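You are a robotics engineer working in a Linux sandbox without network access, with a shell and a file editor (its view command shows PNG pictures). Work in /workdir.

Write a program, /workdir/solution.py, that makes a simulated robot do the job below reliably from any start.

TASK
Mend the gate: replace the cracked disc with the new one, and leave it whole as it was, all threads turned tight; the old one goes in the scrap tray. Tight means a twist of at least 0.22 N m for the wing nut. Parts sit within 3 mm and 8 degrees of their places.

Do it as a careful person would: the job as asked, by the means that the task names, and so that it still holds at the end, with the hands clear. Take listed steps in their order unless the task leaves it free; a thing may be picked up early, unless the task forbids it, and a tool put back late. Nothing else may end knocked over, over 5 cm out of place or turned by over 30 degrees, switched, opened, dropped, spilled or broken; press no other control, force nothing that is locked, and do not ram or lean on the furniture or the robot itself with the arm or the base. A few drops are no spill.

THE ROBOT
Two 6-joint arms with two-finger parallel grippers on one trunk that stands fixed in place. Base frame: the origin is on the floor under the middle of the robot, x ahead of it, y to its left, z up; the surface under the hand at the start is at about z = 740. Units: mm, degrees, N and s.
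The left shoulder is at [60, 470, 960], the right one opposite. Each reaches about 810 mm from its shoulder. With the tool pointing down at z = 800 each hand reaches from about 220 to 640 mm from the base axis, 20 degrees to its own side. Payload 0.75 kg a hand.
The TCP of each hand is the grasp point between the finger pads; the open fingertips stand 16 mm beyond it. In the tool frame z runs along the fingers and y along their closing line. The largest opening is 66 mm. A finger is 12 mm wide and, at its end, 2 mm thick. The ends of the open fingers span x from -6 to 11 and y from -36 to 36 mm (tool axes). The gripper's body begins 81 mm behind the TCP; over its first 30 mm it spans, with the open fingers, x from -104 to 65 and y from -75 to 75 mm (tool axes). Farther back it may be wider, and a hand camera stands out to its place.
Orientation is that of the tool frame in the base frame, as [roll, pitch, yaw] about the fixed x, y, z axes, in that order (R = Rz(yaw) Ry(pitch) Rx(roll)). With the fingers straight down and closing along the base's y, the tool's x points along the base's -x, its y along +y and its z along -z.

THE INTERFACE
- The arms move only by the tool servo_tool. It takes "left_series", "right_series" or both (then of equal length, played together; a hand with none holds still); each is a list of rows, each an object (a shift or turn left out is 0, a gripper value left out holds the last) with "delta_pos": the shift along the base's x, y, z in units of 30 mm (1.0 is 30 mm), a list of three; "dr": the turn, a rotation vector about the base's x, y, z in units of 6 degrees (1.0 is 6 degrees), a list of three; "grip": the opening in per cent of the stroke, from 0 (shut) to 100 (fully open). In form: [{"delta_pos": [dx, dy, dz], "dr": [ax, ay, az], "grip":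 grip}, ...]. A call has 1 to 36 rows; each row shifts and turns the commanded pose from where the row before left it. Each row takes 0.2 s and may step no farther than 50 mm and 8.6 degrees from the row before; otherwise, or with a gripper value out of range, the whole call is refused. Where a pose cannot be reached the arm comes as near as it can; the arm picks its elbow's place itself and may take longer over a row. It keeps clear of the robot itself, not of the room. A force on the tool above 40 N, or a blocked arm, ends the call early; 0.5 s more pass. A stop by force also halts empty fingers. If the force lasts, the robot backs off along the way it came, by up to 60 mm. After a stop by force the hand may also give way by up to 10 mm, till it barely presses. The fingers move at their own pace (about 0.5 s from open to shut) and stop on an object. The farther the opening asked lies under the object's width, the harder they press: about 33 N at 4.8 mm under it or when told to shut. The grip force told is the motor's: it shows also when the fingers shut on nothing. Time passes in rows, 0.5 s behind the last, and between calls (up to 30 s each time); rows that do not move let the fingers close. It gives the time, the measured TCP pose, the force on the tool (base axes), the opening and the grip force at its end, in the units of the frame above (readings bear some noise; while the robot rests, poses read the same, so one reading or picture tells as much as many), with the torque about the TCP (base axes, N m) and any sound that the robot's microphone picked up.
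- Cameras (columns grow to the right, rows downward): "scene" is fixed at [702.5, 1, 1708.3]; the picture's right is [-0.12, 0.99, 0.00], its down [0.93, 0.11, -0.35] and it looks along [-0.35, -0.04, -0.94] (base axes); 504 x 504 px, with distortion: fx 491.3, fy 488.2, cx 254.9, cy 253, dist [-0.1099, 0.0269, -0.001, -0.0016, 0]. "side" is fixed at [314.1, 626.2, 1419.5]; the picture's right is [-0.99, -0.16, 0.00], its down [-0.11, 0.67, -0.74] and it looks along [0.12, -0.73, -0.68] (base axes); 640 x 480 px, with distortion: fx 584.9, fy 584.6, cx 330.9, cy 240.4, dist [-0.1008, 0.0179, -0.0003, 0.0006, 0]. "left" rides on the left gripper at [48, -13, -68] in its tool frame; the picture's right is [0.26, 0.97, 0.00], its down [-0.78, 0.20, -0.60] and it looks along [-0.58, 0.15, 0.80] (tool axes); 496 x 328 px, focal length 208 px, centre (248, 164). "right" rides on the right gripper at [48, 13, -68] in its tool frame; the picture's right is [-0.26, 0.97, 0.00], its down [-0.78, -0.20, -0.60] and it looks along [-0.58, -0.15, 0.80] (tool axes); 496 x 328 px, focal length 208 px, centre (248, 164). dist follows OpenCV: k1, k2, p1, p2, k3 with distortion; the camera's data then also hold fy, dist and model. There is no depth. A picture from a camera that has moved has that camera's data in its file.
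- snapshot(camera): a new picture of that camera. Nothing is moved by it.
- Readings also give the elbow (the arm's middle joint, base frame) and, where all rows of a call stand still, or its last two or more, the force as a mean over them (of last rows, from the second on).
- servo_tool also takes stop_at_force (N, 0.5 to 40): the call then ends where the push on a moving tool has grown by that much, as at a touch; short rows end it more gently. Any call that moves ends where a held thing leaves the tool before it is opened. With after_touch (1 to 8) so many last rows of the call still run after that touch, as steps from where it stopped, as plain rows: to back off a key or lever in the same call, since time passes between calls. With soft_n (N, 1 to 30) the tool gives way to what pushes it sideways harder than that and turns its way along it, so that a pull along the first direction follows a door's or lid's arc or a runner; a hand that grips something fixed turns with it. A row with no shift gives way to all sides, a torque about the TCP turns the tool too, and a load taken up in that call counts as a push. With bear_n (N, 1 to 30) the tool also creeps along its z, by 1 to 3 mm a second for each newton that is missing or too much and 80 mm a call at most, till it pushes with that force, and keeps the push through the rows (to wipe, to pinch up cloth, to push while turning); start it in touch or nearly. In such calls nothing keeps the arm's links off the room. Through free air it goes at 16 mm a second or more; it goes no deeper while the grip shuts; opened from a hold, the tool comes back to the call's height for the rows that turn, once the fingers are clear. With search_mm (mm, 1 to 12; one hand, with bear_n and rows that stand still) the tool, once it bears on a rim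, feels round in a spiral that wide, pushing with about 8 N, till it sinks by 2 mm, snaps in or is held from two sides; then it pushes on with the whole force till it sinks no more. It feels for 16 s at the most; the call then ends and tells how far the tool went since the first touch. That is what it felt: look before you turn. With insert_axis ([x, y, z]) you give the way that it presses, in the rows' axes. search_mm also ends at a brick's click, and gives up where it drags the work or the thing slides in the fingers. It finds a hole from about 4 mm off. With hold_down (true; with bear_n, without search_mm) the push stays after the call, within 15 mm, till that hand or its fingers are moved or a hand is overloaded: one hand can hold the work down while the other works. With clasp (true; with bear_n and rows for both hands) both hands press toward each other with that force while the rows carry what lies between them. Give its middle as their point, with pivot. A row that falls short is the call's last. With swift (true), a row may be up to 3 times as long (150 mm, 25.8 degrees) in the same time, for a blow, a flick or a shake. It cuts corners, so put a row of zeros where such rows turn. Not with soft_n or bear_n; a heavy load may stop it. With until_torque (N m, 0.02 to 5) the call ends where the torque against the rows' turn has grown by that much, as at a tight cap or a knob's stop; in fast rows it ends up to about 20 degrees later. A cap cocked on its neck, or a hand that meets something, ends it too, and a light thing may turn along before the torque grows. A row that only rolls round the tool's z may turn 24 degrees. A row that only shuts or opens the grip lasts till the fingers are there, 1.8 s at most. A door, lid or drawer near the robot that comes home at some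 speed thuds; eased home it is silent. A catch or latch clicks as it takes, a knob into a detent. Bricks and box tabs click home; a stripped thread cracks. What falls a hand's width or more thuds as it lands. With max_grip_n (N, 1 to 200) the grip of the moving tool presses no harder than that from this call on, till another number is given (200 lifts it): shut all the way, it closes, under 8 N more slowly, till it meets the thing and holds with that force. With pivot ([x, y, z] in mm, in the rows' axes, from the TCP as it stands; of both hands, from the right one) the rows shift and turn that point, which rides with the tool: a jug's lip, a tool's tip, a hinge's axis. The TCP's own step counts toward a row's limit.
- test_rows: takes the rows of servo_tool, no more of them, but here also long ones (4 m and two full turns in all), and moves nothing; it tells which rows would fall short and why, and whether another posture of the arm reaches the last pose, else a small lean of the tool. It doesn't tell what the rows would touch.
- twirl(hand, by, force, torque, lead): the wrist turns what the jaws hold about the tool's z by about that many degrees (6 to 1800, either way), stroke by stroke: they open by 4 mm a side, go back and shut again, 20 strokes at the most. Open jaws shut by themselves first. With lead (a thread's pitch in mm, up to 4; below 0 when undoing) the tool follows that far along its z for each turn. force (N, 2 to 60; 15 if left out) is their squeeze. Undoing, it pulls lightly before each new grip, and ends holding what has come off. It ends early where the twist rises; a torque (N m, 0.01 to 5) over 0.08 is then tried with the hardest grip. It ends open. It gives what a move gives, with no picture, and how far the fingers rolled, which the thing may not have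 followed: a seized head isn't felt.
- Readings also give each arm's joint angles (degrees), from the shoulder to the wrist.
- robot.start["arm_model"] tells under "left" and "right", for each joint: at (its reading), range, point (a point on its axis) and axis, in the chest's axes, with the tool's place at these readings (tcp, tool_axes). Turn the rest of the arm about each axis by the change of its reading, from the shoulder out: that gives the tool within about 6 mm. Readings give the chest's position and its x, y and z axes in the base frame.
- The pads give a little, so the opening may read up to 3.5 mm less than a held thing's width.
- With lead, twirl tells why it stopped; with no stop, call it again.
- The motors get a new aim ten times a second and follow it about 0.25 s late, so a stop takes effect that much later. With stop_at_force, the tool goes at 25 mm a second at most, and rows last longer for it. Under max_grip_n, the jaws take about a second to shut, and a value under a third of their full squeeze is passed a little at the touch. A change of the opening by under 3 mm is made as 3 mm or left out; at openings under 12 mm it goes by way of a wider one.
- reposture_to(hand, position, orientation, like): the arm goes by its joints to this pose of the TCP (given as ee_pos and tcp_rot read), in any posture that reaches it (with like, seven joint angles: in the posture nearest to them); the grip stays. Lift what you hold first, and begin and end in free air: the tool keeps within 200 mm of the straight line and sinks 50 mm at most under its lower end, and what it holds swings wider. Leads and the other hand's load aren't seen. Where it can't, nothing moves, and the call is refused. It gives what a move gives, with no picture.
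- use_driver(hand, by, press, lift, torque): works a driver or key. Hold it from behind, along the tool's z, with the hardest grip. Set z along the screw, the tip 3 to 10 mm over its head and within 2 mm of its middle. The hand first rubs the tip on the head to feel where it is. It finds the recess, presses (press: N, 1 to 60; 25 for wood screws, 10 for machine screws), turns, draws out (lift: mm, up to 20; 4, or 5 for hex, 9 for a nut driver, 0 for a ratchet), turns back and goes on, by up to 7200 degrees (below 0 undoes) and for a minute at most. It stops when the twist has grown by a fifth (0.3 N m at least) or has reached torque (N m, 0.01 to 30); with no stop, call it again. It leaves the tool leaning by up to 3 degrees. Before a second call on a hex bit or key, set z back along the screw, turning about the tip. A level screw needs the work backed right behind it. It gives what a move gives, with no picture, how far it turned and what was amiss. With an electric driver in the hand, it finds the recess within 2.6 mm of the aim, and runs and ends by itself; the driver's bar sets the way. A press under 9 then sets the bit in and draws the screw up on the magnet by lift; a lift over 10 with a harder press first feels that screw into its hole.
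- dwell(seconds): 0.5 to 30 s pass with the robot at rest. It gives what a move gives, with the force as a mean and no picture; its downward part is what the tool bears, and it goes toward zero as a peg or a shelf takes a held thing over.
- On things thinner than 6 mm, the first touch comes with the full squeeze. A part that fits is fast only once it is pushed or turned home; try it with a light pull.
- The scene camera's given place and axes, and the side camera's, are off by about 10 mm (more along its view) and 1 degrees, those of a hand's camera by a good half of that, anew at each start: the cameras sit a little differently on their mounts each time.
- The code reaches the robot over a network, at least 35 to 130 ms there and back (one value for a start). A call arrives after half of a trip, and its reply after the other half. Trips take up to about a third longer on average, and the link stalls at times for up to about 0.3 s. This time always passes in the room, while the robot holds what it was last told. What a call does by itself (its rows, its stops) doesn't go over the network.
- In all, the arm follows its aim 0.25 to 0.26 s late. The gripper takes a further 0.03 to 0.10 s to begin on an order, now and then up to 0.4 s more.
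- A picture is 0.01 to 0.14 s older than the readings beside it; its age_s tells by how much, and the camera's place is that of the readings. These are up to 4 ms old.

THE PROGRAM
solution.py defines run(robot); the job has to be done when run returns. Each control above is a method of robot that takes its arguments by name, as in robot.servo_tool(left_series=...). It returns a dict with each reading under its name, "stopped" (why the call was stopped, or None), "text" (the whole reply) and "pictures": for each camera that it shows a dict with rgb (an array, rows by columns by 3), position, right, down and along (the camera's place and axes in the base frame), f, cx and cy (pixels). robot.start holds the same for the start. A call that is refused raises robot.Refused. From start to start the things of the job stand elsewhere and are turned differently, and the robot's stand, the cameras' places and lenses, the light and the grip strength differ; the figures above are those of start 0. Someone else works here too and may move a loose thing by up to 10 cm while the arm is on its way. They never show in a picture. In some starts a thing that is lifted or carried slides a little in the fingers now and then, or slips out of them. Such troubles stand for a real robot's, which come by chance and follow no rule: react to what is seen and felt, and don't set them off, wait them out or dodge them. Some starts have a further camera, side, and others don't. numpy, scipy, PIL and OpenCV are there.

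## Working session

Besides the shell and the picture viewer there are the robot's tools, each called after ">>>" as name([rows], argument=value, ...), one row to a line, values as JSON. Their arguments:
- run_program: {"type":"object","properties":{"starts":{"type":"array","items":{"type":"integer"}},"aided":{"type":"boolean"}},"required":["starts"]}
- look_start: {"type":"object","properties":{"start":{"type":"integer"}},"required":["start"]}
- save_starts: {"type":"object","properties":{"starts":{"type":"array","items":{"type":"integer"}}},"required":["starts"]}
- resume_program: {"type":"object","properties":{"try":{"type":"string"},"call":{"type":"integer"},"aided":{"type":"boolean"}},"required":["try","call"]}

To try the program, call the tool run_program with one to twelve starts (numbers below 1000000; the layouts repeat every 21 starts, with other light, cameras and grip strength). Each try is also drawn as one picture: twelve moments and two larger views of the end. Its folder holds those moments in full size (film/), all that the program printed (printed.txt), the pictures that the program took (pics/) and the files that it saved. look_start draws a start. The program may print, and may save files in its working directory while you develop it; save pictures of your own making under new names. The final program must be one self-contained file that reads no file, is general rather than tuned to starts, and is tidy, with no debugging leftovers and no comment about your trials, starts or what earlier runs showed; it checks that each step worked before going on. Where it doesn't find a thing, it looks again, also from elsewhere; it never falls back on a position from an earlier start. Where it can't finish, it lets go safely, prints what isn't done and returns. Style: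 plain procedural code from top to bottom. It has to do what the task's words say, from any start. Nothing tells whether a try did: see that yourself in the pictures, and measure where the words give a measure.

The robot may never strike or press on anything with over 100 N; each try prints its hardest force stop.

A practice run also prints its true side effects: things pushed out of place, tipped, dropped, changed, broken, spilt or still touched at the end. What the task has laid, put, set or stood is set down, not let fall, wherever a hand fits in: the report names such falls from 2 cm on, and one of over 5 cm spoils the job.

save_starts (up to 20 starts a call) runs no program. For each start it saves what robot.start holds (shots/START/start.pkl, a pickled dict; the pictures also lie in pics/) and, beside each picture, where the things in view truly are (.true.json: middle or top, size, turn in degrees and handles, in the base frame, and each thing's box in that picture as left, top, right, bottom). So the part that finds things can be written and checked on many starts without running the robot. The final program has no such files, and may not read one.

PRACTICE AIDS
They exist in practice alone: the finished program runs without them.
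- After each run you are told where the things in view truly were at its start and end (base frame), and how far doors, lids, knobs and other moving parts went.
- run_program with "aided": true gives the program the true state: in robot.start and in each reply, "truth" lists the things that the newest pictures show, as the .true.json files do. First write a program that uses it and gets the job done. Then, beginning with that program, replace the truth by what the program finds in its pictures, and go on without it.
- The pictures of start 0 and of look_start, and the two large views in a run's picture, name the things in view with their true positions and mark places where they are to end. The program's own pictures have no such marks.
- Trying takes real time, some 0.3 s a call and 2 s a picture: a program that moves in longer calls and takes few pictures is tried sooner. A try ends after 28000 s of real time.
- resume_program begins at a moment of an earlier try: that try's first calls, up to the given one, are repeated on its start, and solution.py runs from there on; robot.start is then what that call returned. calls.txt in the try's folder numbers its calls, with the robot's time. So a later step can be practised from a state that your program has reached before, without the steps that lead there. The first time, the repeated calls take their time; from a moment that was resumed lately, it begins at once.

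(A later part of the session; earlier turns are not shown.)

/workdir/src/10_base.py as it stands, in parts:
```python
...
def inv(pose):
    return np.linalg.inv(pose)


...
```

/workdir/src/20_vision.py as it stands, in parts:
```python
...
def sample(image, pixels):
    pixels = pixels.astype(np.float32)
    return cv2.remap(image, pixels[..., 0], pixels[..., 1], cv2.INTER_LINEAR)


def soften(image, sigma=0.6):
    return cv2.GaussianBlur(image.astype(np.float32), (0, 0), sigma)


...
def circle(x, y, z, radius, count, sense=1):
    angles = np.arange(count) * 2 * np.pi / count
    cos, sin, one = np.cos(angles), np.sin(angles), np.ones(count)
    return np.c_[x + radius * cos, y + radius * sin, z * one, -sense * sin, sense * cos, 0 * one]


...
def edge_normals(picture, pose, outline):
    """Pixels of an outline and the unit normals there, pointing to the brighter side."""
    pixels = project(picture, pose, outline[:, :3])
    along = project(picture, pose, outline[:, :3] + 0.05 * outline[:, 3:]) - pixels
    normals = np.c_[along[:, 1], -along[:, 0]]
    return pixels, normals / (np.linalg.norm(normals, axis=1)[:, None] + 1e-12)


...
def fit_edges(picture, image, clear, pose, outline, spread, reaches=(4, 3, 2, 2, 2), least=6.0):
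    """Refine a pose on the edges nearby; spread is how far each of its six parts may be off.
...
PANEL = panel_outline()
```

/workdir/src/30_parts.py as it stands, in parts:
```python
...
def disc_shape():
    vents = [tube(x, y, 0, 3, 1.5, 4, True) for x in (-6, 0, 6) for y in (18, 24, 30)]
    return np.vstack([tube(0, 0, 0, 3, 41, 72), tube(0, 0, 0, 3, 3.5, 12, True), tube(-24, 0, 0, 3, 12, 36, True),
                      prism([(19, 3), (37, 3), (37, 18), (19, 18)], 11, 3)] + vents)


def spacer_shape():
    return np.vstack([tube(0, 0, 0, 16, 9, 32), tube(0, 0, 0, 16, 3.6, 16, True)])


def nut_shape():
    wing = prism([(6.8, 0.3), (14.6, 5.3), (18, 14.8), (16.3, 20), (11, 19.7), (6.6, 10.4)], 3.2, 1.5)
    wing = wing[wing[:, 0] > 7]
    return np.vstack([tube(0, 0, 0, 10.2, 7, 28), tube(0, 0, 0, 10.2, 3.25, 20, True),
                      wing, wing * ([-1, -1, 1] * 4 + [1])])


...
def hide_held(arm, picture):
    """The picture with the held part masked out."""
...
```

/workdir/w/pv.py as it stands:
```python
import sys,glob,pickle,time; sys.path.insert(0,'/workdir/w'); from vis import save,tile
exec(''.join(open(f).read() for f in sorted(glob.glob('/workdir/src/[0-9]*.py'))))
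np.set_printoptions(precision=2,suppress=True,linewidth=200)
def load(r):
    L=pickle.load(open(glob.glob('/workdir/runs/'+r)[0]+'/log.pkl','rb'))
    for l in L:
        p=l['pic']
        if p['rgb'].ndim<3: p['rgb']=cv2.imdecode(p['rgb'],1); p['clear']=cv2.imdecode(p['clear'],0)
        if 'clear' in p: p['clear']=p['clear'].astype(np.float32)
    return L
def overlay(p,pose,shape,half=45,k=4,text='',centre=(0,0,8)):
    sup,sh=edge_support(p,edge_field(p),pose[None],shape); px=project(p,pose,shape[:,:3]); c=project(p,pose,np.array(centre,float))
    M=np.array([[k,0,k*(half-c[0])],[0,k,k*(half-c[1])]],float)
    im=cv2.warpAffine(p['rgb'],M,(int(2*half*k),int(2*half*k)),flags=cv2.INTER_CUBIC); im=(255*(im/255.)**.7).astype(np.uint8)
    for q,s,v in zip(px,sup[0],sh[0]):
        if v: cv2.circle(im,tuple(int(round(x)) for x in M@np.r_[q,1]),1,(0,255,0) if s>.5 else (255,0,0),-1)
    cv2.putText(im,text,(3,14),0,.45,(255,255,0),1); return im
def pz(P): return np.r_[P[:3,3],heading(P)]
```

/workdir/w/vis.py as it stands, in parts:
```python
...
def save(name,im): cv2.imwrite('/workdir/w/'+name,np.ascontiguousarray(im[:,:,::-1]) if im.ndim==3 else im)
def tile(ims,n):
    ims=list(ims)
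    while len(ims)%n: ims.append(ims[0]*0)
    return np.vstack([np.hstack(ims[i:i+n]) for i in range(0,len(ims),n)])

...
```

```bash
cd /workdir && sed -n 143,396p runs/021_start0/trace.txt | cut -c1-150 | sed 's/tilt \[[^]]*\] //; s/ Tz.\{4,6\}//'
```

```text
 191 #153 grip      l [-0.4 -0.6 27.2] yaw -45 gap 46.0 Fz 1.0 
 192 #154 lift      l [-0.2 -0.5 33.9] yaw -45 gap 46.0 Fz -0.9 
 194 #155 roll      l [2.0 1.5 37.6] yaw 136 gap 46.0 Fz -1.7 
       watch 16 + (0, 164, 166) [432.0 -20.3 -93.3] TW 424 -28 740 y-94 t0
       spot wing nut q1.42  [0.1 -0.2 24.0 -67.5 0.0] T -0 0 25 y113 t0
 196 #157 roll      l [2.0 1.4 37.9] yaw 124 gap 46.0 Fz -0.3
 197 #158 settle    l [1.0 0.2 29.2] yaw 124 gap 46.0 Fz 0.9 
 198 #159 grip      l [1.3 0.7 28.7] yaw 125 gap 12.5 Fz 3.1 
 200 #160 press     l [1.1 0.5 28.7] yaw 125 gap 12.5 Fz 6.5 
 202 #161 roll      l [0.9 0.7 28.1] yaw -45 gap 12.1 Fz 8.2 
 204 #163 grip      l [0.1 -0.5 28.1] yaw -45 gap 46.2 Fz 0.1 
== make_trip wing nut
   plan left way 180 lean 0 cost 6.9 [0.0 0.0 25.0 -64.6 0.0] -> [-15.0 -77.7 0.0 -4.6 0.0] False
 214 #166 travel    l [2.0 -1.6 77.2] yaw 116 gap 30.1 Fz 0.1 
       watch 17 + (0, 141, 141) [431.4 -20.7 -93.5] TW 424 -29 740 y-94 t0
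       spot wing nut q0.92  [-0.1 -0.3 24.7 -67.1 0.0] T -0 0 25 y-67 t0
== take left wing nut 
 216 #168 settle    l [2.4 -2.6 55.3] yaw 113 gap 30.1 Fz 2.0 
       watch 18 + (0, 95, 96) [431.4 -20.7 -93.6] TW 424 -29 740 y-94 t0
       spot wing nut q1.09  [0.2 -0.6 23.4 -67.2 0.0] T -0 0 25 y-67 t0
 222 #173 settle    l [1.3 -2.3 27.0] yaw 113 gap 30.1 Fz 1.4
       watch 19 + (0, 52, 53) [431.1 -20.5 -93.6] TW 424 -29 740 y-94 t0
       spot wing nut q1.00  [0.1 -0.5 23.9 -67.1 0.0] T -0 0 25 y-67 t0
 224 #176 settle    l [1.2 -1.9 26.6] yaw 113 gap 30.1 Fz 0.0 
       watch 20 + (0, 52, 53) [431.1 -20.3 -93.6] TW 424 -29 740 y-94 t0
       spot wing nut q0.97  [0.2 -0.5 24.1 -67.0 0.0] T -0 0 25 y-67 t0
 225 #178 grip      l [0.9 -1.5 26.5] yaw 113 gap 12.8 Fz 0.7
== draw_off left
       watch 21 NO (5, 40, 45) [431.1 -20.3 -93.6] TW 424 -29 740 y-94 t0 q0.90/0.97 at [0.7 -0.3 23.8 -67.1 0.0] T -0 0 25 y-67 t0
 228 #181 settle    l [2.6 0.1 37.4] yaw 113 gap 12.8 Fz 0.1part [2.4 1.4 34.8 -67.2 0.4]
       watch 22 + (0, 46, 53) [431.2 -20.8 -93.6] TW 424 -29 740 y-94 t0 q0.94/1.06 at [0.5 3.3 37.3 -66.5 3.3] T 2 2 36 y-67 t0
 232 #184 travel    l [-9.7 -77.7 20.8] yaw 175 gap 12.8 Fz -1.5 part [-13.6 -77.6 20.8 -4.7 0.1]
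       watch 23 + (0, 87, 105) [431.3 -20.8 -93.7] TW 424 -29 740 y-94 t0 q1.25/1.34 at [-13.2 -77.7 20.4 -4.6 0.2] T -13 -77 18 y-6 t4
== set_down left
 234 #186 settle    l [-9.4 -77.2 11.8] yaw 175 gap 12.8 Fz -0.1part [-13.1 -77.1 11.4 -4.6 2.0]
       watch 24 + (0, 80, 99) [431.2 -21.0 -93.8] TW 424 -29 740 y-94 t0 q1.15/1.22 at [-13.0 -76.9 11.2 -4.4 2.1] T -13 -77 9 y-6 t5
 237 #189 glide     l [-8.4 -76.6 3.8] yaw 175 gap 12.8 Fz -1.1 part [-11.9 -76.4 3.3 -4.4 0.3]
 238 #190 glide     l [-8.0 -76.4 1.9] yaw 175 gap 12.8 Fz 2.9part [-11.6 -76.2 1.3 -4.3 0.9]
 239 #191 glide     l [-8.3 -76.2 1.7] yaw 175 gap 12.8 Fz 3.0part [-11.8 -76.0 1.1 -4.4 1.1]
 240 #192 grip      l [-9.2 -75.9 1.4] yaw 175 gap 29.7 Fz 2.8
 243 #194 lift      l [-8.7 -74.3 31.5] yaw 175 gap 29.7 Fz -0.5 
       watch 25 + (0, 146, 148) [430.9 -20.6 -93.7] TW 424 -29 740 y-94 t0
       spot wing nut q1.36  [-10.0 -75.7 -0.7 -5.0 0.0] T -11 -76 0 y-6 t0
== put_aside spacer
== make_trip spacer
   plan left way 180 lean 0 cost 6.7 [0.0 0.0 3.0 0.0 0.0] -> [-81.7 26.6 -17.0 -0.0 0.0] False
 247 #197 travel    l [2.9 1.8 53.4] yaw -180 gap 33.9 Fz -0.6
       watch 26 + (0, 158, 158) [431.3 -21.1 -93.7] TW 424 -29 740 y-94 t0
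       spot spacer q1.56  [0.6 0.3 3.6 0.0 0.0] T 1 0 3 y0 t0
== take left spacer 
 249 #199 settle    l [3.3 1.2 29.9] yaw 180 gap 33.9 Fz -0.5
       watch 27 + (0, 150, 151) [431.2 -21.0 -93.8] TW 424 -29 740 y-94 t0
       spot spacer q1.50  [0.6 0.3 3.5 0.0 0.0] T 1 0 3 y0 t0
 254 #204 settle    l [3.2 -0.4 8.6] yaw 180 gap 33.9 Fz -0.4
       watch 28 + (0, 131, 133) [431.4 -21.1 -93.7] TW 424 -29 740 y-94 t0
       spot spacer q1.39  [0.7 0.4 3.3 0.0 0.0] T 1 0 3 y0 t0
 256 #206 grip      l [2.6 -0.4 8.1] yaw 180 gap 16.7 Fz 1.5 
== draw_off left
       watch 29 + (0, 113, 118) [431.4 -21.2 -93.7] TW 424 -29 740 y-94 t0 q0.90/0.91 at [0.7 -0.4 3.1 -0.0 0.0] T 1 0 3 y0 t0
 257 #208 settle    l [3.2 0.6 18.6] yaw 180 gap 16.7 Fz -2.0part [1.2 0.6 13.5 -0.0 0.6]
       watch 30 + (0, 122, 126) [431.6 -21.6 -93.8] TW 424 -29 740 y-94 t0 q1.20/1.21 at [0.6 0.5 13.3 0.1 0.7] T 1 1 13 y0 t0
 259 #210 settle    l [2.1 1.1 31.7] yaw -180 gap 16.7 Fz -3.1part [0.0 1.2 26.5 0.2 1.6]
       watch 31 + (0, 131, 134) [432.2 -22.2 -94.1] TW 425 -30 740 y-95 t0 q1.06/1.07 at [-0.3 -0.0 26.6 0.5 1.6] T -0 -0 26 y1 t1
 262 #213 settle    l [1.9 0.7 46.5] yaw -180 gap 16.7 Fz -1.9part [0.0 0.9 41.2 0.4 0.0]
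       watch 32 + (0, 135, 138) [432.2 -22.2 -94.1] TW 425 -30 740 y-95 t0 q1.06/1.07 at [0.2 1.0 40.9 0.5 0.0] T -0 -0 41 y1 t0
 266 #216 travel    l [-79.4 27.8 25.9] yaw 180 gap 16.7 Fz -0.9part [-81.2 28.1 20.4 -0.1 0.2]
       watch 33 + (0, 99, 103) [432.1 -22.1 -94.2] TW 425 -30 740 y-95 t0 q1.27/1.30 at [-81.3 28.0 20.7 -0.1 0.3] T -82 27 21 y0 t0
== set_down left
 270 #219 settle    l [-81.1 24.7 -3.2] yaw 180 gap 16.7 Fz -0.1part [-83.0 24.9 -8.7 -0.2 0.9]
       watch 34 NO (5, 29, 111) [432.1 -22.1 -94.2] TW 425 -30 740 y-95 t0 q1.28/1.28 at [-83.1 24.9 -8.6 -0.2 0.9] T -83 25 -9 y0 t1
 272 #221 glide     l [-77.7 29.3 -8.6] yaw -180 gap 16.7 Fz 2.2 part [-79.6 29.6 -14.0 0.1 1.4]
 273 #222 glide     l [-78.8 27.9 -11.2] yaw -180 gap 16.7 Fz 0.8art [-80.7 28.3 -16.6 0.1 1.4]
 274 #223 grip      l [-79.2 27.5 -12.6] yaw -180 gap 33.9 Fz -0.3
 277 #225 lift      l [-76.5 30.5 15.0] yaw -180 gap 33.9 Fz -0.7 
       watch 35 + (0, 125, 125) [431.9 -21.8 -94.2] TW 425 -30 740 y-95 t0
       spot spacer q1.75  [-80.9 28.3 -16.5 0.1 0.0] T -81 28 -17 y0 t0
== scrap cracked disc
== make_trip cracked disc
   plan right way 180 lean 12 cost 3.7 [0.0 0.0 0.0 0.0 0.0] -> [344.5 23.8 -13.0 34.2 0.0] True
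 281 #228 travel    l [-105.9 16.0 127.8] yaw -152 gap 33.9 Fz -3.3 
 282 #229 swing_to  l [-411.6 -134.3 226.9] yaw -86 gap 33.9 Fz 0.9 
== find_panel right
 284 #230 swing_to  r [113.8 -21.7 149.7] yaw -36 gap 66.0 Fz -1.9 
       watch 36 + (20, 208, 212) [428.6 -33.8 -97.1] TW 425 -30 740 y-95 t0
 289 #233 travel    r [63.8 -18.6 78.3] yaw -103 gap 29.9 Fz 1.3 
       watch 37 + (0, 155, 158) [428.0 -33.7 -95.3] TW 425 -30 740 y-95 t0
==! make_trip False
== make_trip cracked disc
   plan right way 180 lean 12 cost 2.7 [0.0 0.0 0.0 0.0 0.0] -> [331.9 31.6 -13.0 35.3 0.0] True
 294 #236 travel    r [32.0 -0.7 45.4] yaw -180 gap 27.1 Fz 0.3 
       watch 38 + (0, 127, 131) [427.7 -33.9 -95.3] TW 425 -30 740 y-95 t0
       spot cracked disc q1.56  [-0.0 -0.0 -0.1 -0.2 0.0] T -0 -0 0 y0 t0
== take right cracked disc 
 296 #238 settle    r [31.3 -0.5 24.3] yaw 180 gap 27.1 Fz -0.2
       watch 39 + (0, 112, 117) [427.7 -33.9 -95.4] TW 425 -30 740 y-95 t0
       spot cracked disc q1.36  [0.4 -0.0 0.3 0.1 0.0] T -0 -0 0 y0 t0
 299 #241 settle    r [29.7 0.3 7.4] yaw -180 gap 27.1 Fz -1.4 
       watch 40 NO (5, 43, 47) [427.7 -33.9 -95.4] TW 425 -30 740 y-95 t0
       spot cracked disc q1.42  [0.7 0.1 -0.2 0.5 0.9] T -0 -0 0 y0 t0
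 300 #243 grip      r [29.5 0.3 7.8] yaw -180 gap 10.8 Fz 0.7 
== draw_off right
       watch 41 NO (5, 43, 47) [427.7 -33.9 -95.4] TW 425 -30 740 y-95 t0 q1.41/1.44 at [0.7 0.1 -0.0 0.4 0.8] T -0 -0 0 y0 t0
 302 #245 settle    r [27.2 1.0 17.8] yaw -180 gap 10.8 Fz -0.9part [-1.5 0.9 9.5 0.4 0.3]
       watch 42 + (0, 94, 100) [428.6 -32.5 -95.7] TW 426 -28 740 y-95 t0 q1.57/1.61 at [-0.3 -0.2 10.3 0.8 0.4] T -0 -1 9 y0 t1
 304 #247 settle    r [28.1 1.3 32.6] yaw -179 gap 10.8 Fz -2.0 part [-0.7 0.9 24.3 1.0 0.4]
       watch 43 + (0, 110, 115) [428.9 -32.2 -95.6] TW 426 -28 740 y-95 t0 q1.66/1.69 at [-0.2 0.8 23.7 1.1 0.3] T -0 1 23 y0 t1
 306 #249 settle    r [30.1 -0.0 39.8] yaw -179 gap 10.8 Fz -2.3 part [1.4 -0.5 31.0 1.1 1.3]
       watch 44 + (0, 113, 117) [428.5 -32.4 -95.7] TW 426 -29 740 y-95 t0 q1.66/1.71 at [1.1 0.1 31.4 1.2 1.1] T -0 -0 30 y0 t2
 308 #251 settle    r [29.6 0.6 50.0] yaw -179 gap 10.8 Fz -3.0 part [0.9 -0.1 41.1 1.6 1.4]
       watch 45 + (0, 112, 116) [428.7 -32.5 -95.6] TW 426 -29 740 y-95 t0 q1.52/1.58 at [0.9 -0.4 40.9 1.6 1.4] T -0 -1 39 y1 t2
== lay_in_tray right
 315 #254 travel    r [360.1 46.9 38.0] yaw -145 gap 10.8 Fz -1.5 part [336.7 30.1 29.7 35.8 0.4]
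       watch 46 NO (5, 0, 0) [428.7 -32.5 -95.6] TW 426 -29 740 y-95 t0 q1.62/1.68 at [336.7 30.1 29.7 35.8 0.6] T 336 28 28 y35 t1
       spot scrap tray q1.30  [346.7 22.9 -22.1 94.7 0.7] T 346 22 -17 y5 t0
 318 #257 travel    r [371.7 39.6 37.8] yaw -145 gap 10.8 Fz 0.4part [348.1 22.8 29.8 35.8 0.2]
       watch 47 NO (5, 0, 0) [428.7 -32.5 -95.6] TW 426 -29 740 y-95 t0 q1.61/1.66 at [348.1 22.8 29.8 35.8 0.3] T 347 21 29 y35 t1
       spot scrap tray q1.20  [346.2 22.5 -21.4 95.4 1.1] T 346 22 -17 y5 t0
== set_down right
 322 #260 settle    r [369.6 37.9 -2.0] yaw -145 gap 10.8 Fz -2.2 part [346.0 21.2 -9.9 35.7 0.1]
       watch 48 NO (5, 0, 0) [428.7 -32.5 -95.6] TW 426 -29 740 y-95 t0 q1.47/1.54 at [346.0 21.2 -9.9 35.7 0.0] T 345 19 -11 y35 t1
 326 #263 glide     r [368.8 43.2 -5.0] yaw -144 gap 11.0 Fz 0.2part [345.2 26.5 -12.8 35.9 0.7]
 327 #264 glide     r [369.7 43.9 -5.3] yaw -145 gap 11.0 Fz 8.7part [345.9 27.6 -13.5 35.3 1.8]
 329 #266 glide     r [369.0 43.6 -5.1] yaw -145 gap 11.0 Fz -1.8part [345.4 27.1 -13.1 35.6 0.9]
 330 #267 glide     r [368.8 44.1 -5.4] yaw -145 gap 11.0 Fz 8.7part [344.9 27.9 -13.7 35.0 2.1]
 331 #268 grip      r [367.4 40.8 -6.9] yaw -145 gap 27.1 Fz 0.8
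 334 #270 lift      r [367.2 42.9 18.5] yaw -145 gap 27.1 Fz -1.6 
       watch 49 NO (5, 0, 0) [428.7 -32.5 -95.6] TW 426 -29 740 y-95 t0
       spot cracked disc q1.53  [345.1 27.0 -12.4 35.5 2.0] T 345 26 -13 y35 t0
== put_on new disc
== make_trip new disc
   plan left way 180 lean 0 cost 2.4 [-196.2 97.8 -17.0 23.2 0.0] -> [0.0 -0.0 0.0 0.0 0.0] True
 338 #273 travel    r [362.2 11.0 125.1] yaw -104 gap 27.1 Fz -2.3 
 339 #274 swing_to  r [534.9 -50.6 225.3] yaw -84 gap 27.1 Fz -0.2 
== find_panel left
 342 #275 swing_to  l [36.3 -38.3 150.0] yaw -138 gap 33.9 Fz -3.5 
       watch 50 + (20, 167, 171) [433.1 -22.3 -94.7] TW 426 -29 740 y-95 t0
 346 #278 travel    l [37.1 -10.0 80.9] yaw 153 gap 29.7 Fz -2.9
       watch 51 + (0, 128, 129) [432.5 -21.9 -94.7] TW 426 -29 740 y-95 t0
==! make_trip False
== make_trip new disc
   plan left way 180 lean 0 cost 1.6 [-183.7 99.4 -17.0 22.2 0.0] -> [-0.0 0.0 0.0 0.0 0.0] True
 350 #281 travel    l [-156.9 111.6 31.4] yaw -158 gap 26.8 Fz -1.0
       watch 52 NO (5, 0, 2) [432.5 -21.9 -94.7] TW 426 -29 740 y-95 t0
       spot new disc q1.78  [-184.7 96.5 -17.0 23.9 2.3] T -186 98 -17 y23 t0
== take left new disc 
 353 #283 settle    l [-157.8 110.0 10.4] yaw -156 gap 26.8 Fz 0.4
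       watch 53 NO (5, 0, 0) [432.5 -21.9 -94.7] TW 426 -29 740 y-95 t0
       spot new disc q1.70  [-184.9 96.5 -16.8 23.5 1.4] T -186 98 -17 y23 t0
 356 #286 settle    l [-156.6 109.2 -10.1] yaw -156 gap 26.8 Fz -1.0
       watch 54 NO (5, 0, 0) [432.5 -21.9 -94.7] TW 426 -29 740 y-95 t0
       spot new disc q1.67  [-184.8 96.4 -17.2 23.5 1.0] T -186 98 -17 y23 t0
 358 #288 grip      l [-155.7 110.0 -9.5] yaw -156 gap 10.8 Fz -0.5
== thread_on left
 366 #292 travel    l [31.1 -2.9 46.4] yaw -180 gap 10.8 Fz -0.6part [-0.9 -3.0 38.3 0.1 0.4]
       watch 55 + (0, 75, 93) [432.5 -21.9 -94.6] TW 426 -29 740 y-95 t0 q1.19/1.20 at [-0.8 -3.1 37.9 0.3 0.4] T -1 -3 37 y0 t1
 372 #299 settle    l [31.2 -0.0 43.2] yaw 180 gap 10.8 Fz -2.1 part [-0.3 0.3 35.1 -0.0 0.6]
       watch 56 + (0, 76, 93) [432.5 -21.9 -94.7] TW 426 -29 740 y-95 t0 q1.16/1.15 at [-0.1 0.2 35.0 0.2 0.5] T -0 -0 34 y0 t1
 375 #301 glide     l [31.1 -1.8 30.2] yaw 179 gap 10.8 Fz 0.0 part [-0.2 -1.1 21.9 -0.3 0.9]
       watch 57 + (0, 65, 83) [432.3 -22.0 -94.6] TW 426 -28 740 y-95 t0 q1.28/1.28 at [-0.3 -0.7 21.9 -0.3 1.0] T -0 -1 21 y-1 t2
 377 #303 glide     l [31.1 -0.4 21.8] yaw 180 gap 10.8 Fz 0.5 part [-0.0 0.1 13.3 0.1 1.7]
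       watch 58 + (0, 63, 80) [432.1 -21.9 -94.5] TW 426 -28 740 y-95 t0 q1.35/1.35 at [-0.2 0.1 12.5 0.1 1.7] T -0 -1 10 y-1 t2
 380 #306 glide     l [31.8 -0.7 8.3] yaw 179 gap 10.8 Fz -0.9 part [0.5 -0.2 0.5 -0.1 0.1]
       watch 59 + (0, 55, 71) [431.9 -21.7 -94.5] TW 426 -28 740 y-95 t0 q1.38/1.38 at [0.7 0.3 3.2 -0.1 2.6] T 2 0 2 y-1 t2
 382 #308 glide     l [32.0 -0.9 7.2] yaw 180 gap 10.8 Fz 3.5 part [0.9 -0.6 0.6 0.1 1.7]
       watch 60 + (0, 53, 69) [431.9 -21.8 -94.4] TW 425 -28 740 y-95 t0 q1.25/1.24 at [0.7 -0.4 0.5 -0.0 1.8] T 1 0 0 y0 t1
 383 #310 grip      l [31.8 -0.2 5.5] yaw 180 gap 26.8 Fz 0.2 
 385 #311 lift      l [32.9 0.6 33.2] yaw 180 gap 26.8 Fz -1.1 
       watch 61 + (0, 106, 106) [432.0 -21.8 -94.4] TW 425 -28 740 y-95 t0
       spot new disc q1.39  [0.6 -0.3 -0.1 -0.6 0.0] T 1 0 0 y0 t0
== put_on spacer
== make_trip spacer
   plan left way 180 lean 0 cost 0.1 [-81.0 27.6 -16.5 0.3 0.0] -> [-0.0 0.0 3.0 0.0 0.0] True
 388 #314 travel    l [-79.2 28.4 32.2] yaw -180 gap 33.9 Fz -0.9
       watch 62 + (0, 128, 128) [432.1 -21.7 -94.4] TW 425 -28 740 y-95 t0
       spot spacer q1.76  [-79.5 27.3 -16.3 0.3 0.0] T -79 28 -17 y0 t0
== take left spacer 
 393 #318 settle    l [-76.9 27.0 6.1] yaw -180 gap 33.9 Fz -1.8 
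       watch 63 + (0, 113, 114) [431.9 -21.5 -94.4] TW 425 -28 740 y-95 t0
       spot spacer q1.78  [-79.2 27.6 -17.0 0.3 0.0] T -79 28 -17 y0 t0
 397 #322 settle    l [-76.4 26.9 -12.2] yaw -180 gap 33.9 Fz -2.1 
       watch 64 NO (5, 28, 115) [431.9 -21.5 -94.4] TW 425 -28 740 y-95 t0
       spot spacer q1.79  [-79.0 27.7 -17.3 0.3 0.0] T -79 28 -17 y0 t0
 398 #324 grip      l [-76.0 27.3 -11.7] yaw -180 gap 16.7 Fz -0.7
== thread_on left
 406 #328 travel    l [3.9 0.1 44.4] yaw -180 gap 16.7 Fz -0.1 part [0.9 0.1 38.8 0.3 0.3]
       watch 65 + (0, 133, 133) [432.4 -21.9 -94.3] TW 425 -28 740 y-95 t0 q1.05/1.06 at [0.7 -0.3 38.8 0.2 0.2] T 1 0 39 y0 t0
 411 #334 settle    l [1.9 -0.4 39.8] yaw 180 gap 16.7 Fz 0.4part [-0.7 -0.2 33.9 -0.0 0.4]
       watch 66 + (0, 132, 134) [432.4 -21.9 -94.3] TW 425 -28 740 y-95 t0 q1.02/1.06 at [-0.7 -0.1 33.8 -0.0 0.4] T -0 -0 34 y0 t0
 413 #336 glide     l [3.1 -0.2 34.1] yaw 180 gap 16.7 Fz 0.4art [0.7 0.2 28.1 -0.1 1.1]
       watch 67 + (0, 130, 133) [432.3 -21.9 -94.3] TW 425 -28 740 y-95 t0 q1.03/1.05 at [0.6 0.2 27.7 -0.1 1.1] T 1 0 28 y0 t1
 414 #338 glide     l [2.0 0.3 33.3] yaw 180 gap 16.7 Fz 0.2 part [-0.4 0.8 27.2 0.0 1.1]
       watch 68 + (0, 129, 130) [432.2 -21.8 -94.3] TW 425 -28 740 y-95 t0 q1.06/1.07 at [-0.3 0.8 27.7 0.0 1.1] T -0 1 28 y0 t1
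 416 #340 glide     l [2.4 0.7 32.5] yaw -180 gap 16.7 Fz 1.0 part [-0.0 1.1 26.6 0.1 1.2]
       watch 69 + (0, 127, 129) [432.4 -21.9 -94.3] TW 425 -28 740 y-95 t0 q1.03/1.04 at [-0.1 0.8 26.7 0.1 1.2] T 1 1 27 y0 t1
 419 #343 glide     l [3.7 -0.6 20.4] yaw -180 gap 16.7 Fz -0.4 part [1.2 -0.4 14.7 0.1 0.4]
       watch 70 + (0, 125, 126) [432.2 -21.9 -94.3] TW 425 -28 740 y-95 t0 q1.06/1.06 at [0.7 -0.1 15.0 0.1 0.3] T 2 0 15 y0 t0
 421 #345 glide     l [4.0 0.4 11.4] yaw -180 gap 16.7 Fz 0.5art [1.3 0.6 6.1 0.1 1.3]
       watch 71 + (0, 116, 117) [432.6 -22.4 -94.3] TW 426 -29 740 y-95 t0 q0.93/0.94 at [0.6 0.2 6.1 0.1 1.3] T 1 0 5 y0 t1
 423 #347 glide     l [2.7 -0.4 8.3] yaw -180 gap 16.7 Fz 5.7art [-0.0 -0.2 3.1 0.1 1.5]
       watch 72 + (0, 113, 114) [432.7 -22.3 -94.3] TW 426 -29 740 y-95 t0 q0.86/0.87 at [0.0 -0.4 3.4 0.1 1.5] T 1 -1 3 y0 t2
 425 #349 grip      l [2.3 -0.9 5.9] yaw -180 gap 33.9 Fz -1.1
 427 #351 lift      l [2.6 0.4 31.3] yaw -180 gap 33.9 Fz -1.3 
       watch 73 + (0, 153, 153) [432.4 -22.1 -94.3] TW 426 -29 740 y-95 t0
       spot spacer q1.52  [-0.3 -0.6 4.0 0.1 0.0] T 1 -1 3 y0 t0
== put_on wing nut
== make_trip wing nut
   plan left way 180 lean 0 cost 0.3 [-10.0 -75.7 -0.7 -5.0 0.0] -> [0.0 0.0 25.0 0.0 0.0] True
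 432 #355 travel    l [-5.7 -75.7 49.7] yaw 175 gap 29.7 Fz -0.4 
       watch 74 + (0, 157, 163) [432.4 -22.1 -94.3] TW 426 -29 740 y-95 t0
       spot wing nut q1.33  [-9.8 -75.6 -1.1 -5.0 0.0] T -10 -76 0 y-5 t0
== take left wing nut 
 435 #358 settle    l [-7.3 -75.3 25.6] yaw 175 gap 29.7 Fz -0.2 
       watch 75 + (0, 141, 145) [432.3 -22.0 -94.4] TW 426 -29 740 y-95 t0
       spot wing nut q1.27  [-9.8 -75.7 -0.7 -5.2 0.0] T -10 -76 0 y-5 t0
 439 #361 settle    l [-7.7 -75.6 0.9] yaw 175 gap 29.7 Fz 0.5
       watch 76 + (0, 143, 144) [432.2 -21.9 -94.3] TW 426 -29 740 y-95 t0
       spot wing nut q1.21  [-10.0 -75.6 -0.5 -5.3 0.0] T -10 -76 0 y-5 t0
 440 #363 grip      l [-7.7 -75.5 0.8] yaw 175 gap 12.8 Fz 0.1
== thread_on left
 446 #367 travel    l [3.2 2.2 45.2] yaw -180 gap 12.8 Fz -1.0part [0.9 2.2 43.9 0.1 0.1]
       watch 77 + (0, 110, 126) [432.5 -22.1 -94.3] TW 426 -29 740 y-95 t0 q0.94/0.94 at [0.9 2.2 43.7 0.3 0.1] T 1 2 45 y0 t0
 449 #370 settle    l [2.3 -0.6 36.5] yaw 180 gap 12.8 Fz 0.1part [0.1 -0.3 34.9 -0.0 0.1]
       watch 78 + (0, 110, 125) [432.7 -22.3 -94.3] TW 426 -29 740 y-95 t0 q0.90/0.92 at [-0.0 -0.4 34.9 -0.1 0.1] T -0 -1 36 y0 t0
 451 #372 glide     l [4.7 0.8 30.8] yaw 180 gap 12.8 Fz 1.8 part [2.6 1.2 29.1 -0.2 1.4]
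       watch 79 + (0, 104, 117) [432.4 -22.2 -94.3] TW 426 -29 740 y-95 t0 q0.94/0.96 at [2.4 1.5 29.3 -0.1 1.4] T 2 0 30 y0 t1
 453 #374 glide     l [3.2 -0.3 29.0] yaw 180 gap 12.8 Fz -0.1part [1.0 0.2 27.4 -0.1 1.0]
       watch 80 + (0, 108, 121) [432.6 -22.2 -94.3] TW 426 -29 740 y-95 t0 q1.03/1.02 at [1.1 -0.1 27.2 0.0 1.0] T 1 -1 28 y0 t1
 455 #376 glide     l [2.8 -0.6 28.5] yaw 180 gap 12.8 Fz -0.1part [0.5 -0.1 26.9 0.1 0.9]
       watch 81 + (0, 109, 121) [432.6 -22.1 -94.3] TW 426 -29 740 y-95 t0 q1.03/1.05 at [0.6 0.0 27.0 0.1 1.0] T 1 -1 28 y0 t1
 456 #378 glide     l [3.1 -0.1 28.5] yaw 180 gap 12.8 Fz 0.8 part [0.8 0.4 26.9 0.1 1.0]
       watch 82 + (0, 108, 121) [432.6 -22.2 -94.3] TW 426 -29 740 y-95 t0 q1.05/1.05 at [0.7 0.3 27.0 0.2 1.1] T 1 0 28 y0 t1
 458 #380 lift      l [5.0 1.8 39.3] yaw 180 gap 12.8 Fz -2.1 part [2.7 2.2 37.8 0.2 1.0]
 460 #382 settle    l [1.0 -2.1 34.9] yaw 179 gap 12.8 Fz 0.4 part [-1.3 -1.7 33.4 -0.1 0.2]
       watch 83 + (0, 114, 127) [432.7 -22.4 -94.3] TW 426 -29 740 y-95 t0 q0.98/1.05 at [-1.4 -1.7 33.4 -0.2 0.2] T -1 -2 34 y0 t0
 462 #384 glide     l [3.2 -0.5 30.6] yaw 180 gap 12.8 Fz 1.0part [0.9 -0.0 29.1 0.2 0.9]
       watch 84 + (0, 109, 123) [432.6 -22.3 -94.3] TW 426 -29 740 y-95 t0 q0.99/0.98 at [0.9 0.2 28.9 0.2 0.9] T 1 -1 30 y0 t1
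 464 #386 glide     l [3.3 -0.2 31.8] yaw 180 gap 12.8 Fz 0.2part [1.0 0.2 30.3 0.2 0.8]
       watch 85 + (0, 109, 122) [432.5 -22.3 -94.3] TW 426 -29 740 y-95 t0 q0.99/0.99 at [1.2 0.4 30.0 0.1 0.8] T 1 -1 31 y0 t1
 466 #388 glide     l [3.3 -0.4 30.3] yaw 180 gap 12.8 Fz 1.0part [1.1 0.1 28.4 0.1 0.9]
       watch 86 + (0, 108, 123) [432.4 -22.2 -94.3] TW 426 -29 740 y-95 t0 q1.02/1.02 at [1.0 0.2 28.5 0.2 0.9] T 1 -1 30 y0 t1
 468 #390 glide     l [2.9 -0.4 30.1] yaw 180 gap 12.8 Fz 1.0part [0.8 0.1 28.3 0.3 0.8]
       watch 87 + (0, 108, 122) [432.4 -22.3 -94.2] TW 426 -29 740 y-95 t0 q1.05/1.05 at [0.7 0.1 28.3 0.3 0.8] T 1 -1 29 y0 t1
 469 #392 lift      l [2.9 1.4 37.8] yaw 180 gap 12.8 Fz -1.5 part [0.8 1.9 36.0 0.3 0.5]
 470 #393 settle    l [0.5 -2.2 34.7] yaw 179 gap 12.8 Fz -0.7part [-1.7 -1.7 33.0 -0.0 0.4]
       watch 88 + (0, 115, 130) [432.7 -22.3 -94.3] TW 426 -29 740 y-95 t0 q0.97/0.99 at [-1.5 -2.2 33.0 -0.0 0.4] T -2 -3 34 y0 t0
 472 #395 glide     l [1.8 -2.1 29.2] yaw 179 gap 12.8 Fz 6.2 part [-0.3 -1.6 27.5 -0.0 0.5]
       watch 89 + (0, 112, 125) [432.7 -22.4 -94.3] TW 426 -29 740 y-95 t0 q1.00/1.01 at [-0.4 -1.4 27.7 0.0 0.5] T -1 -2 29 y0 t0
 474 #397 glide     l [2.8 -0.6 26.3] yaw 179 gap 12.8 Fz -1.0part [0.6 -0.1 24.7 -0.0 1.3]
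       watch 90 + (0, 109, 120) [432.3 -22.1 -94.1] TW 425 -29 740 y-95 t0 q1.15/1.15 at [0.7 0.6 24.7 -0.2 1.3] T -0 -0 25 y0 t1
 476 #399 grip      l [2.8 0.1 26.1] yaw 179 gap 29.7 Fz 0.4 
 479 #401 lift      l [3.9 0.9 55.5] yaw 179 gap 29.7 Fz -1.6
       watch 91 + (0, 148, 148) [432.8 -22.4 -94.2] TW 425 -29 740 y-95 t0
       spot wing nut q1.13  [0.2 0.0 24.4 -0.4 0.0] T -0 -0 25 y0 t0
== do_up_nut left
```

```bash
cd /workdir && sed -n 396,600p runs/021_start0/trace.txt | grep -E "spot" | cut -c1-150; tail -32 runs/021_start0/trace.txt | cut -c1-130;  sed -n 396,600p runs/021_start0/trace.txt | grep " roll" | grep "gap 1" | sed 's/.*Tz //' | tr '\n' ' '
```

```text
       spot wing nut q1.12  [0.4 -0.1 23.6 -0.3 0.0] T -0 -0 25 y0 t0
       spot wing nut q1.27  [0.5 -0.3 23.0 159.4 0.0] T -0 -0 24 y160 t0
       spot wing nut q1.31  [0.3 -0.1 22.8 139.3 0.0] T 1 -1 24 y-40 t0
       spot wing nut q1.22  [0.7 -0.3 21.9 148.9 0.0] T -0 0 23 y148 t0
       spot wing nut q1.32  [0.4 -0.2 22.0 156.6 0.0] T -0 -1 23 y-23 t0
       spot wing nut q1.25  [0.4 -0.2 21.1 135.3 0.0] T -0 -0 22 y135 t0
       spot wing nut q1.12  [0.8 -0.4 20.3 143.6 0.0] T -0 -0 22 y-37 t0
       spot wing nut q1.23  [0.6 -0.2 20.3 153.5 0.0] T -0 -0 21 y154 t0
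       spot wing nut q1.14  [0.6 -0.2 19.3 162.1 0.0] T -0 -0 21 y-17 t0
       spot wing nut q1.08  [-0.0 0.0 19.9 141.3 0.0] T -0 -0 20 y142 t0
       spot wing nut q1.11  [0.4 -0.2 18.6 150.2 0.0] T -0 -0 20 y-29 t0
       spot wing nut q1.19  [0.5 -0.2 18.1 159.3 0.0] T -0 -0 19 y160 t0
 668 #573 grip      l [1.1 -0.3 23.0] tilt [-0.1 0.4] yaw -42 gap 12.3 Fz 2.0 Tz -0.06 
 669 #574 press     l [1.2 -0.5 22.9] tilt [-0.1 0.4] yaw -42 gap 12.1 Fz 11.0 Tz -0.05 
 670 #575 roll      l [0.7 -1.2 22.7] tilt [-0.2 0.5] yaw -71 gap 12.1 Fz 10.0 Tz 0.08 
 671 #576 roll      l [-0.0 -1.0 22.6] tilt [-0.3 0.8] yaw -101 gap 12.1 Fz 11.8 Tz 0.08 
 672 #577 roll      l [-0.7 -0.6 22.3] tilt [-0.2 0.9] yaw -131 gap 12.1 Fz 12.5 Tz 0.07 
 673 #578 roll      l [-1.1 -0.0 22.4] tilt [-0.1 0.9] yaw -161 gap 12.1 Fz 10.1 Tz 0.05 
 674 #579 roll      l [-1.1 1.0 22.2] tilt [-0.0 0.8] yaw 169 gap 12.1 Fz 14.1 Tz 0.05 
 675 #580 roll      l [-0.9 1.4 22.2] tilt [0.0 0.7] yaw 139 gap 12.1 Fz 9.5 Tz 0.0 
 677 #582 grip      l [-1.9 0.2 22.2] tilt [0.0 0.7] yaw 139 gap 46.0 Fz 0.3 Tz -0.02 
 678 #583 lift      l [-2.8 -1.2 24.7] tilt [-0.4 1.1] yaw 139 gap 46.0 Fz -2.0 Tz 0.01 
 679 #584 roll      l [-1.2 -1.3 27.8] tilt [-0.6 1.0] yaw 135 gap 46.0 Fz -0.4 Tz 0.01 
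       watch 104 + (0, 152, 154) [426.1 -16.7 -92.0] TW 419 -24 740 y-93 t0
       spot wing nut q1.19  [0.5 -0.2 18.1 159.3 0.0] T -0 -0 19 y160 t0
 682 #586 roll      l [2.0 0.3 34.0] tilt [-0.2 0.7] yaw -34 gap 46.0 Fz 1.1 Tz 0.02 
 684 #588 settle    l [0.9 0.1 24.0] tilt [-0.1 -0.1] yaw -32 gap 46.0 Fz 1.8 Tz 0.05 
 685 #589 grip      l [0.6 -0.1 23.8] tilt [-0.1 -0.0] yaw -32 gap 12.3 Fz 1.8 Tz 0.03 
 686 #590 press     l [0.8 -0.2 23.7] tilt [-0.1 -0.1] yaw -32 gap 12.1 Fz 8.5 Tz -0.05 
 687 #591 roll      l [0.4 -0.9 23.4] tilt [-0.4 0.3] yaw -61 gap 12.1 Fz 10.6 Tz 0.06 
 688 #592 roll      l [-0.3 -0.9 23.4] tilt [-0.4 0.4] yaw -92 gap 12.1 Fz 13.4 Tz 0.1 
 689 #593 roll      l [-0.8 -0.6 23.2] tilt [-0.3 0.5] yaw -121 gap 12.1 Fz 14.2 Tz 0.04 
 690 #594 roll      l [-1.5 -0.1 22.9] tilt [-0.3 0.5] yaw -152 gap 12.1 Fz 12.0 Tz 0.06 
 691 #595 roll      l [-1.3 0.8 22.7] tilt [-0.1 0.4] yaw 178 gap 12.1 Fz 15.2 Tz 0.02 
 692 #596 roll      l [-1.2 1.3 22.6] tilt [-0.0 0.1] yaw 149 gap 12.1 Fz 11.8 Tz 0.17 
 693 #597 roll      l [-0.7 1.3 22.6] tilt [-0.0 -0.1] yaw 120 gap 12.3 Fz 10.3 Tz 0.46 
 695 #598 press     l [-0.8 1.1 22.2] tilt [0.0 -0.2] yaw 121 gap 12.1 Fz 23.2 Tz 0.13 
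 696 #599 roll      l [-0.8 0.6 22.1] tilt [0.0 -0.2] yaw 113 gap 12.5 Fz 19.5 Tz 0.57 
       watch 105 NO (5, 34, 36) [426.1 -16.7 -92.0] TW 419 -24 740 y-93 t0
 697 #601 roll      l [-0.8 0.6 22.0] tilt [-0.0 -0.2] yaw 103 gap 12.8 Fz 19.9 Tz 0.65 
       watch 106 NO (5, 29, 32) [426.1 -16.7 -92.0] TW 418 -24 740 y-93 t0
 699 #604 grip      l [-1.7 0.3 20.8] tilt [-0.1 0.1] yaw 104 gap 46.4 Fz -0.3 Tz 0.02 
 706 #608 travel    l [-33.6 11.5 126.3] tilt [0.4 0.0] yaw 164 gap 46.4 Fz -1.1 Tz 0.01 
 708 #609 swing_to  l [-412.1 -111.0 226.6] tilt [-0.5 -0.0] yaw -88 gap 46.4 Fz 3.3 Tz -0.08 
0.02  0.09  0.06  0.07  0.05  -0.04  0.04  0.09  0.05  0.04  0.01  -0.02  0.06  0.02  0.07  0.07  0.07  0.09  -0.01  -0.05  0.05  0.07  0.05  0.09  0.04  0.04  0.08  0.07  0.05  0.06  0.06  0.04  0.03  0.06  0.03  0.06  0.05  0.0  0.02  0.06  0.08  0.01  0.06  0.05  0.0  0.06  0.12  0.08  0.04  0.03  0.0  0.08  0.05  0.07  0.0  0.03  0.0  -0.02  0.06  0.06  0.08  0.05  0.01  -0.01  0.08  0.08  0.07  0.05  0.05  0.0  0.06  0.1  0.04  0.06  0.02  0.17  0.46  0.57  0.65  
```

```bash
cd /workdir/w && cat > g3.py <<'E'
from pv import *
L=load(sys.argv[1]); ims=[]
shapes={'wing nut':nut_shape(),'spacer':spacer_shape(),'cracked disc':disc_shape(),'new disc':disc_shape()}
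for i in eval(sys.argv[2]):
    l=L[i]; p=l['pic']; arm=SimpleNamespace(part=l['part'] and SimpleNamespace(shape=shapes[l['part']]),mount=l['mount'],held=l['held'])
    p=hide_held(arm,p); pose=inv(l['cam'])@l['panel']
    pose,a,n=fit_edges(p,p['rgb'][...,0],p['clear'],pose,PANEL,[10,10,10,5,5,5])
    px,nr=edge_normals(p,pose,PANEL); img=soften(p['rgb'][...,0])
    runs=np.arange(-3,3.01,.5); prof=sample(img,px[:,None]+runs[:,None]*nr[:,None]); rise=prof[:,2:]-prof[:,:-2]; pk=rise.argmax(1); ok=(abs(runs[pk+1])<=.6)&(rise.max(1)>6)
    sh=sample(p['clear'],px[None])[0]>.99
    im=p['rgb'].copy(); im[p['clear']<.5]=im[p['clear']<.5]//2+np.uint8([0,0,50]); k=1.3; im=cv2.resize(im,None,fx=k,fy=k)
    for q,o,s in zip(px,ok,sh):
        if s: cv2.circle(im,tuple(int(v) for v in q*k),2,(0,255,0) if o else (255,0,0),-1)
    cv2.putText(im,'%d %d/%d'%(i,a,n),(4,16),0,.55,(255,255,0),1); ims.append(im)
save('m.png',tile(ims,2))
E
python g3.py 021_start0 "[59,77,64,105,40,24]"
```

```text
(no output)
```

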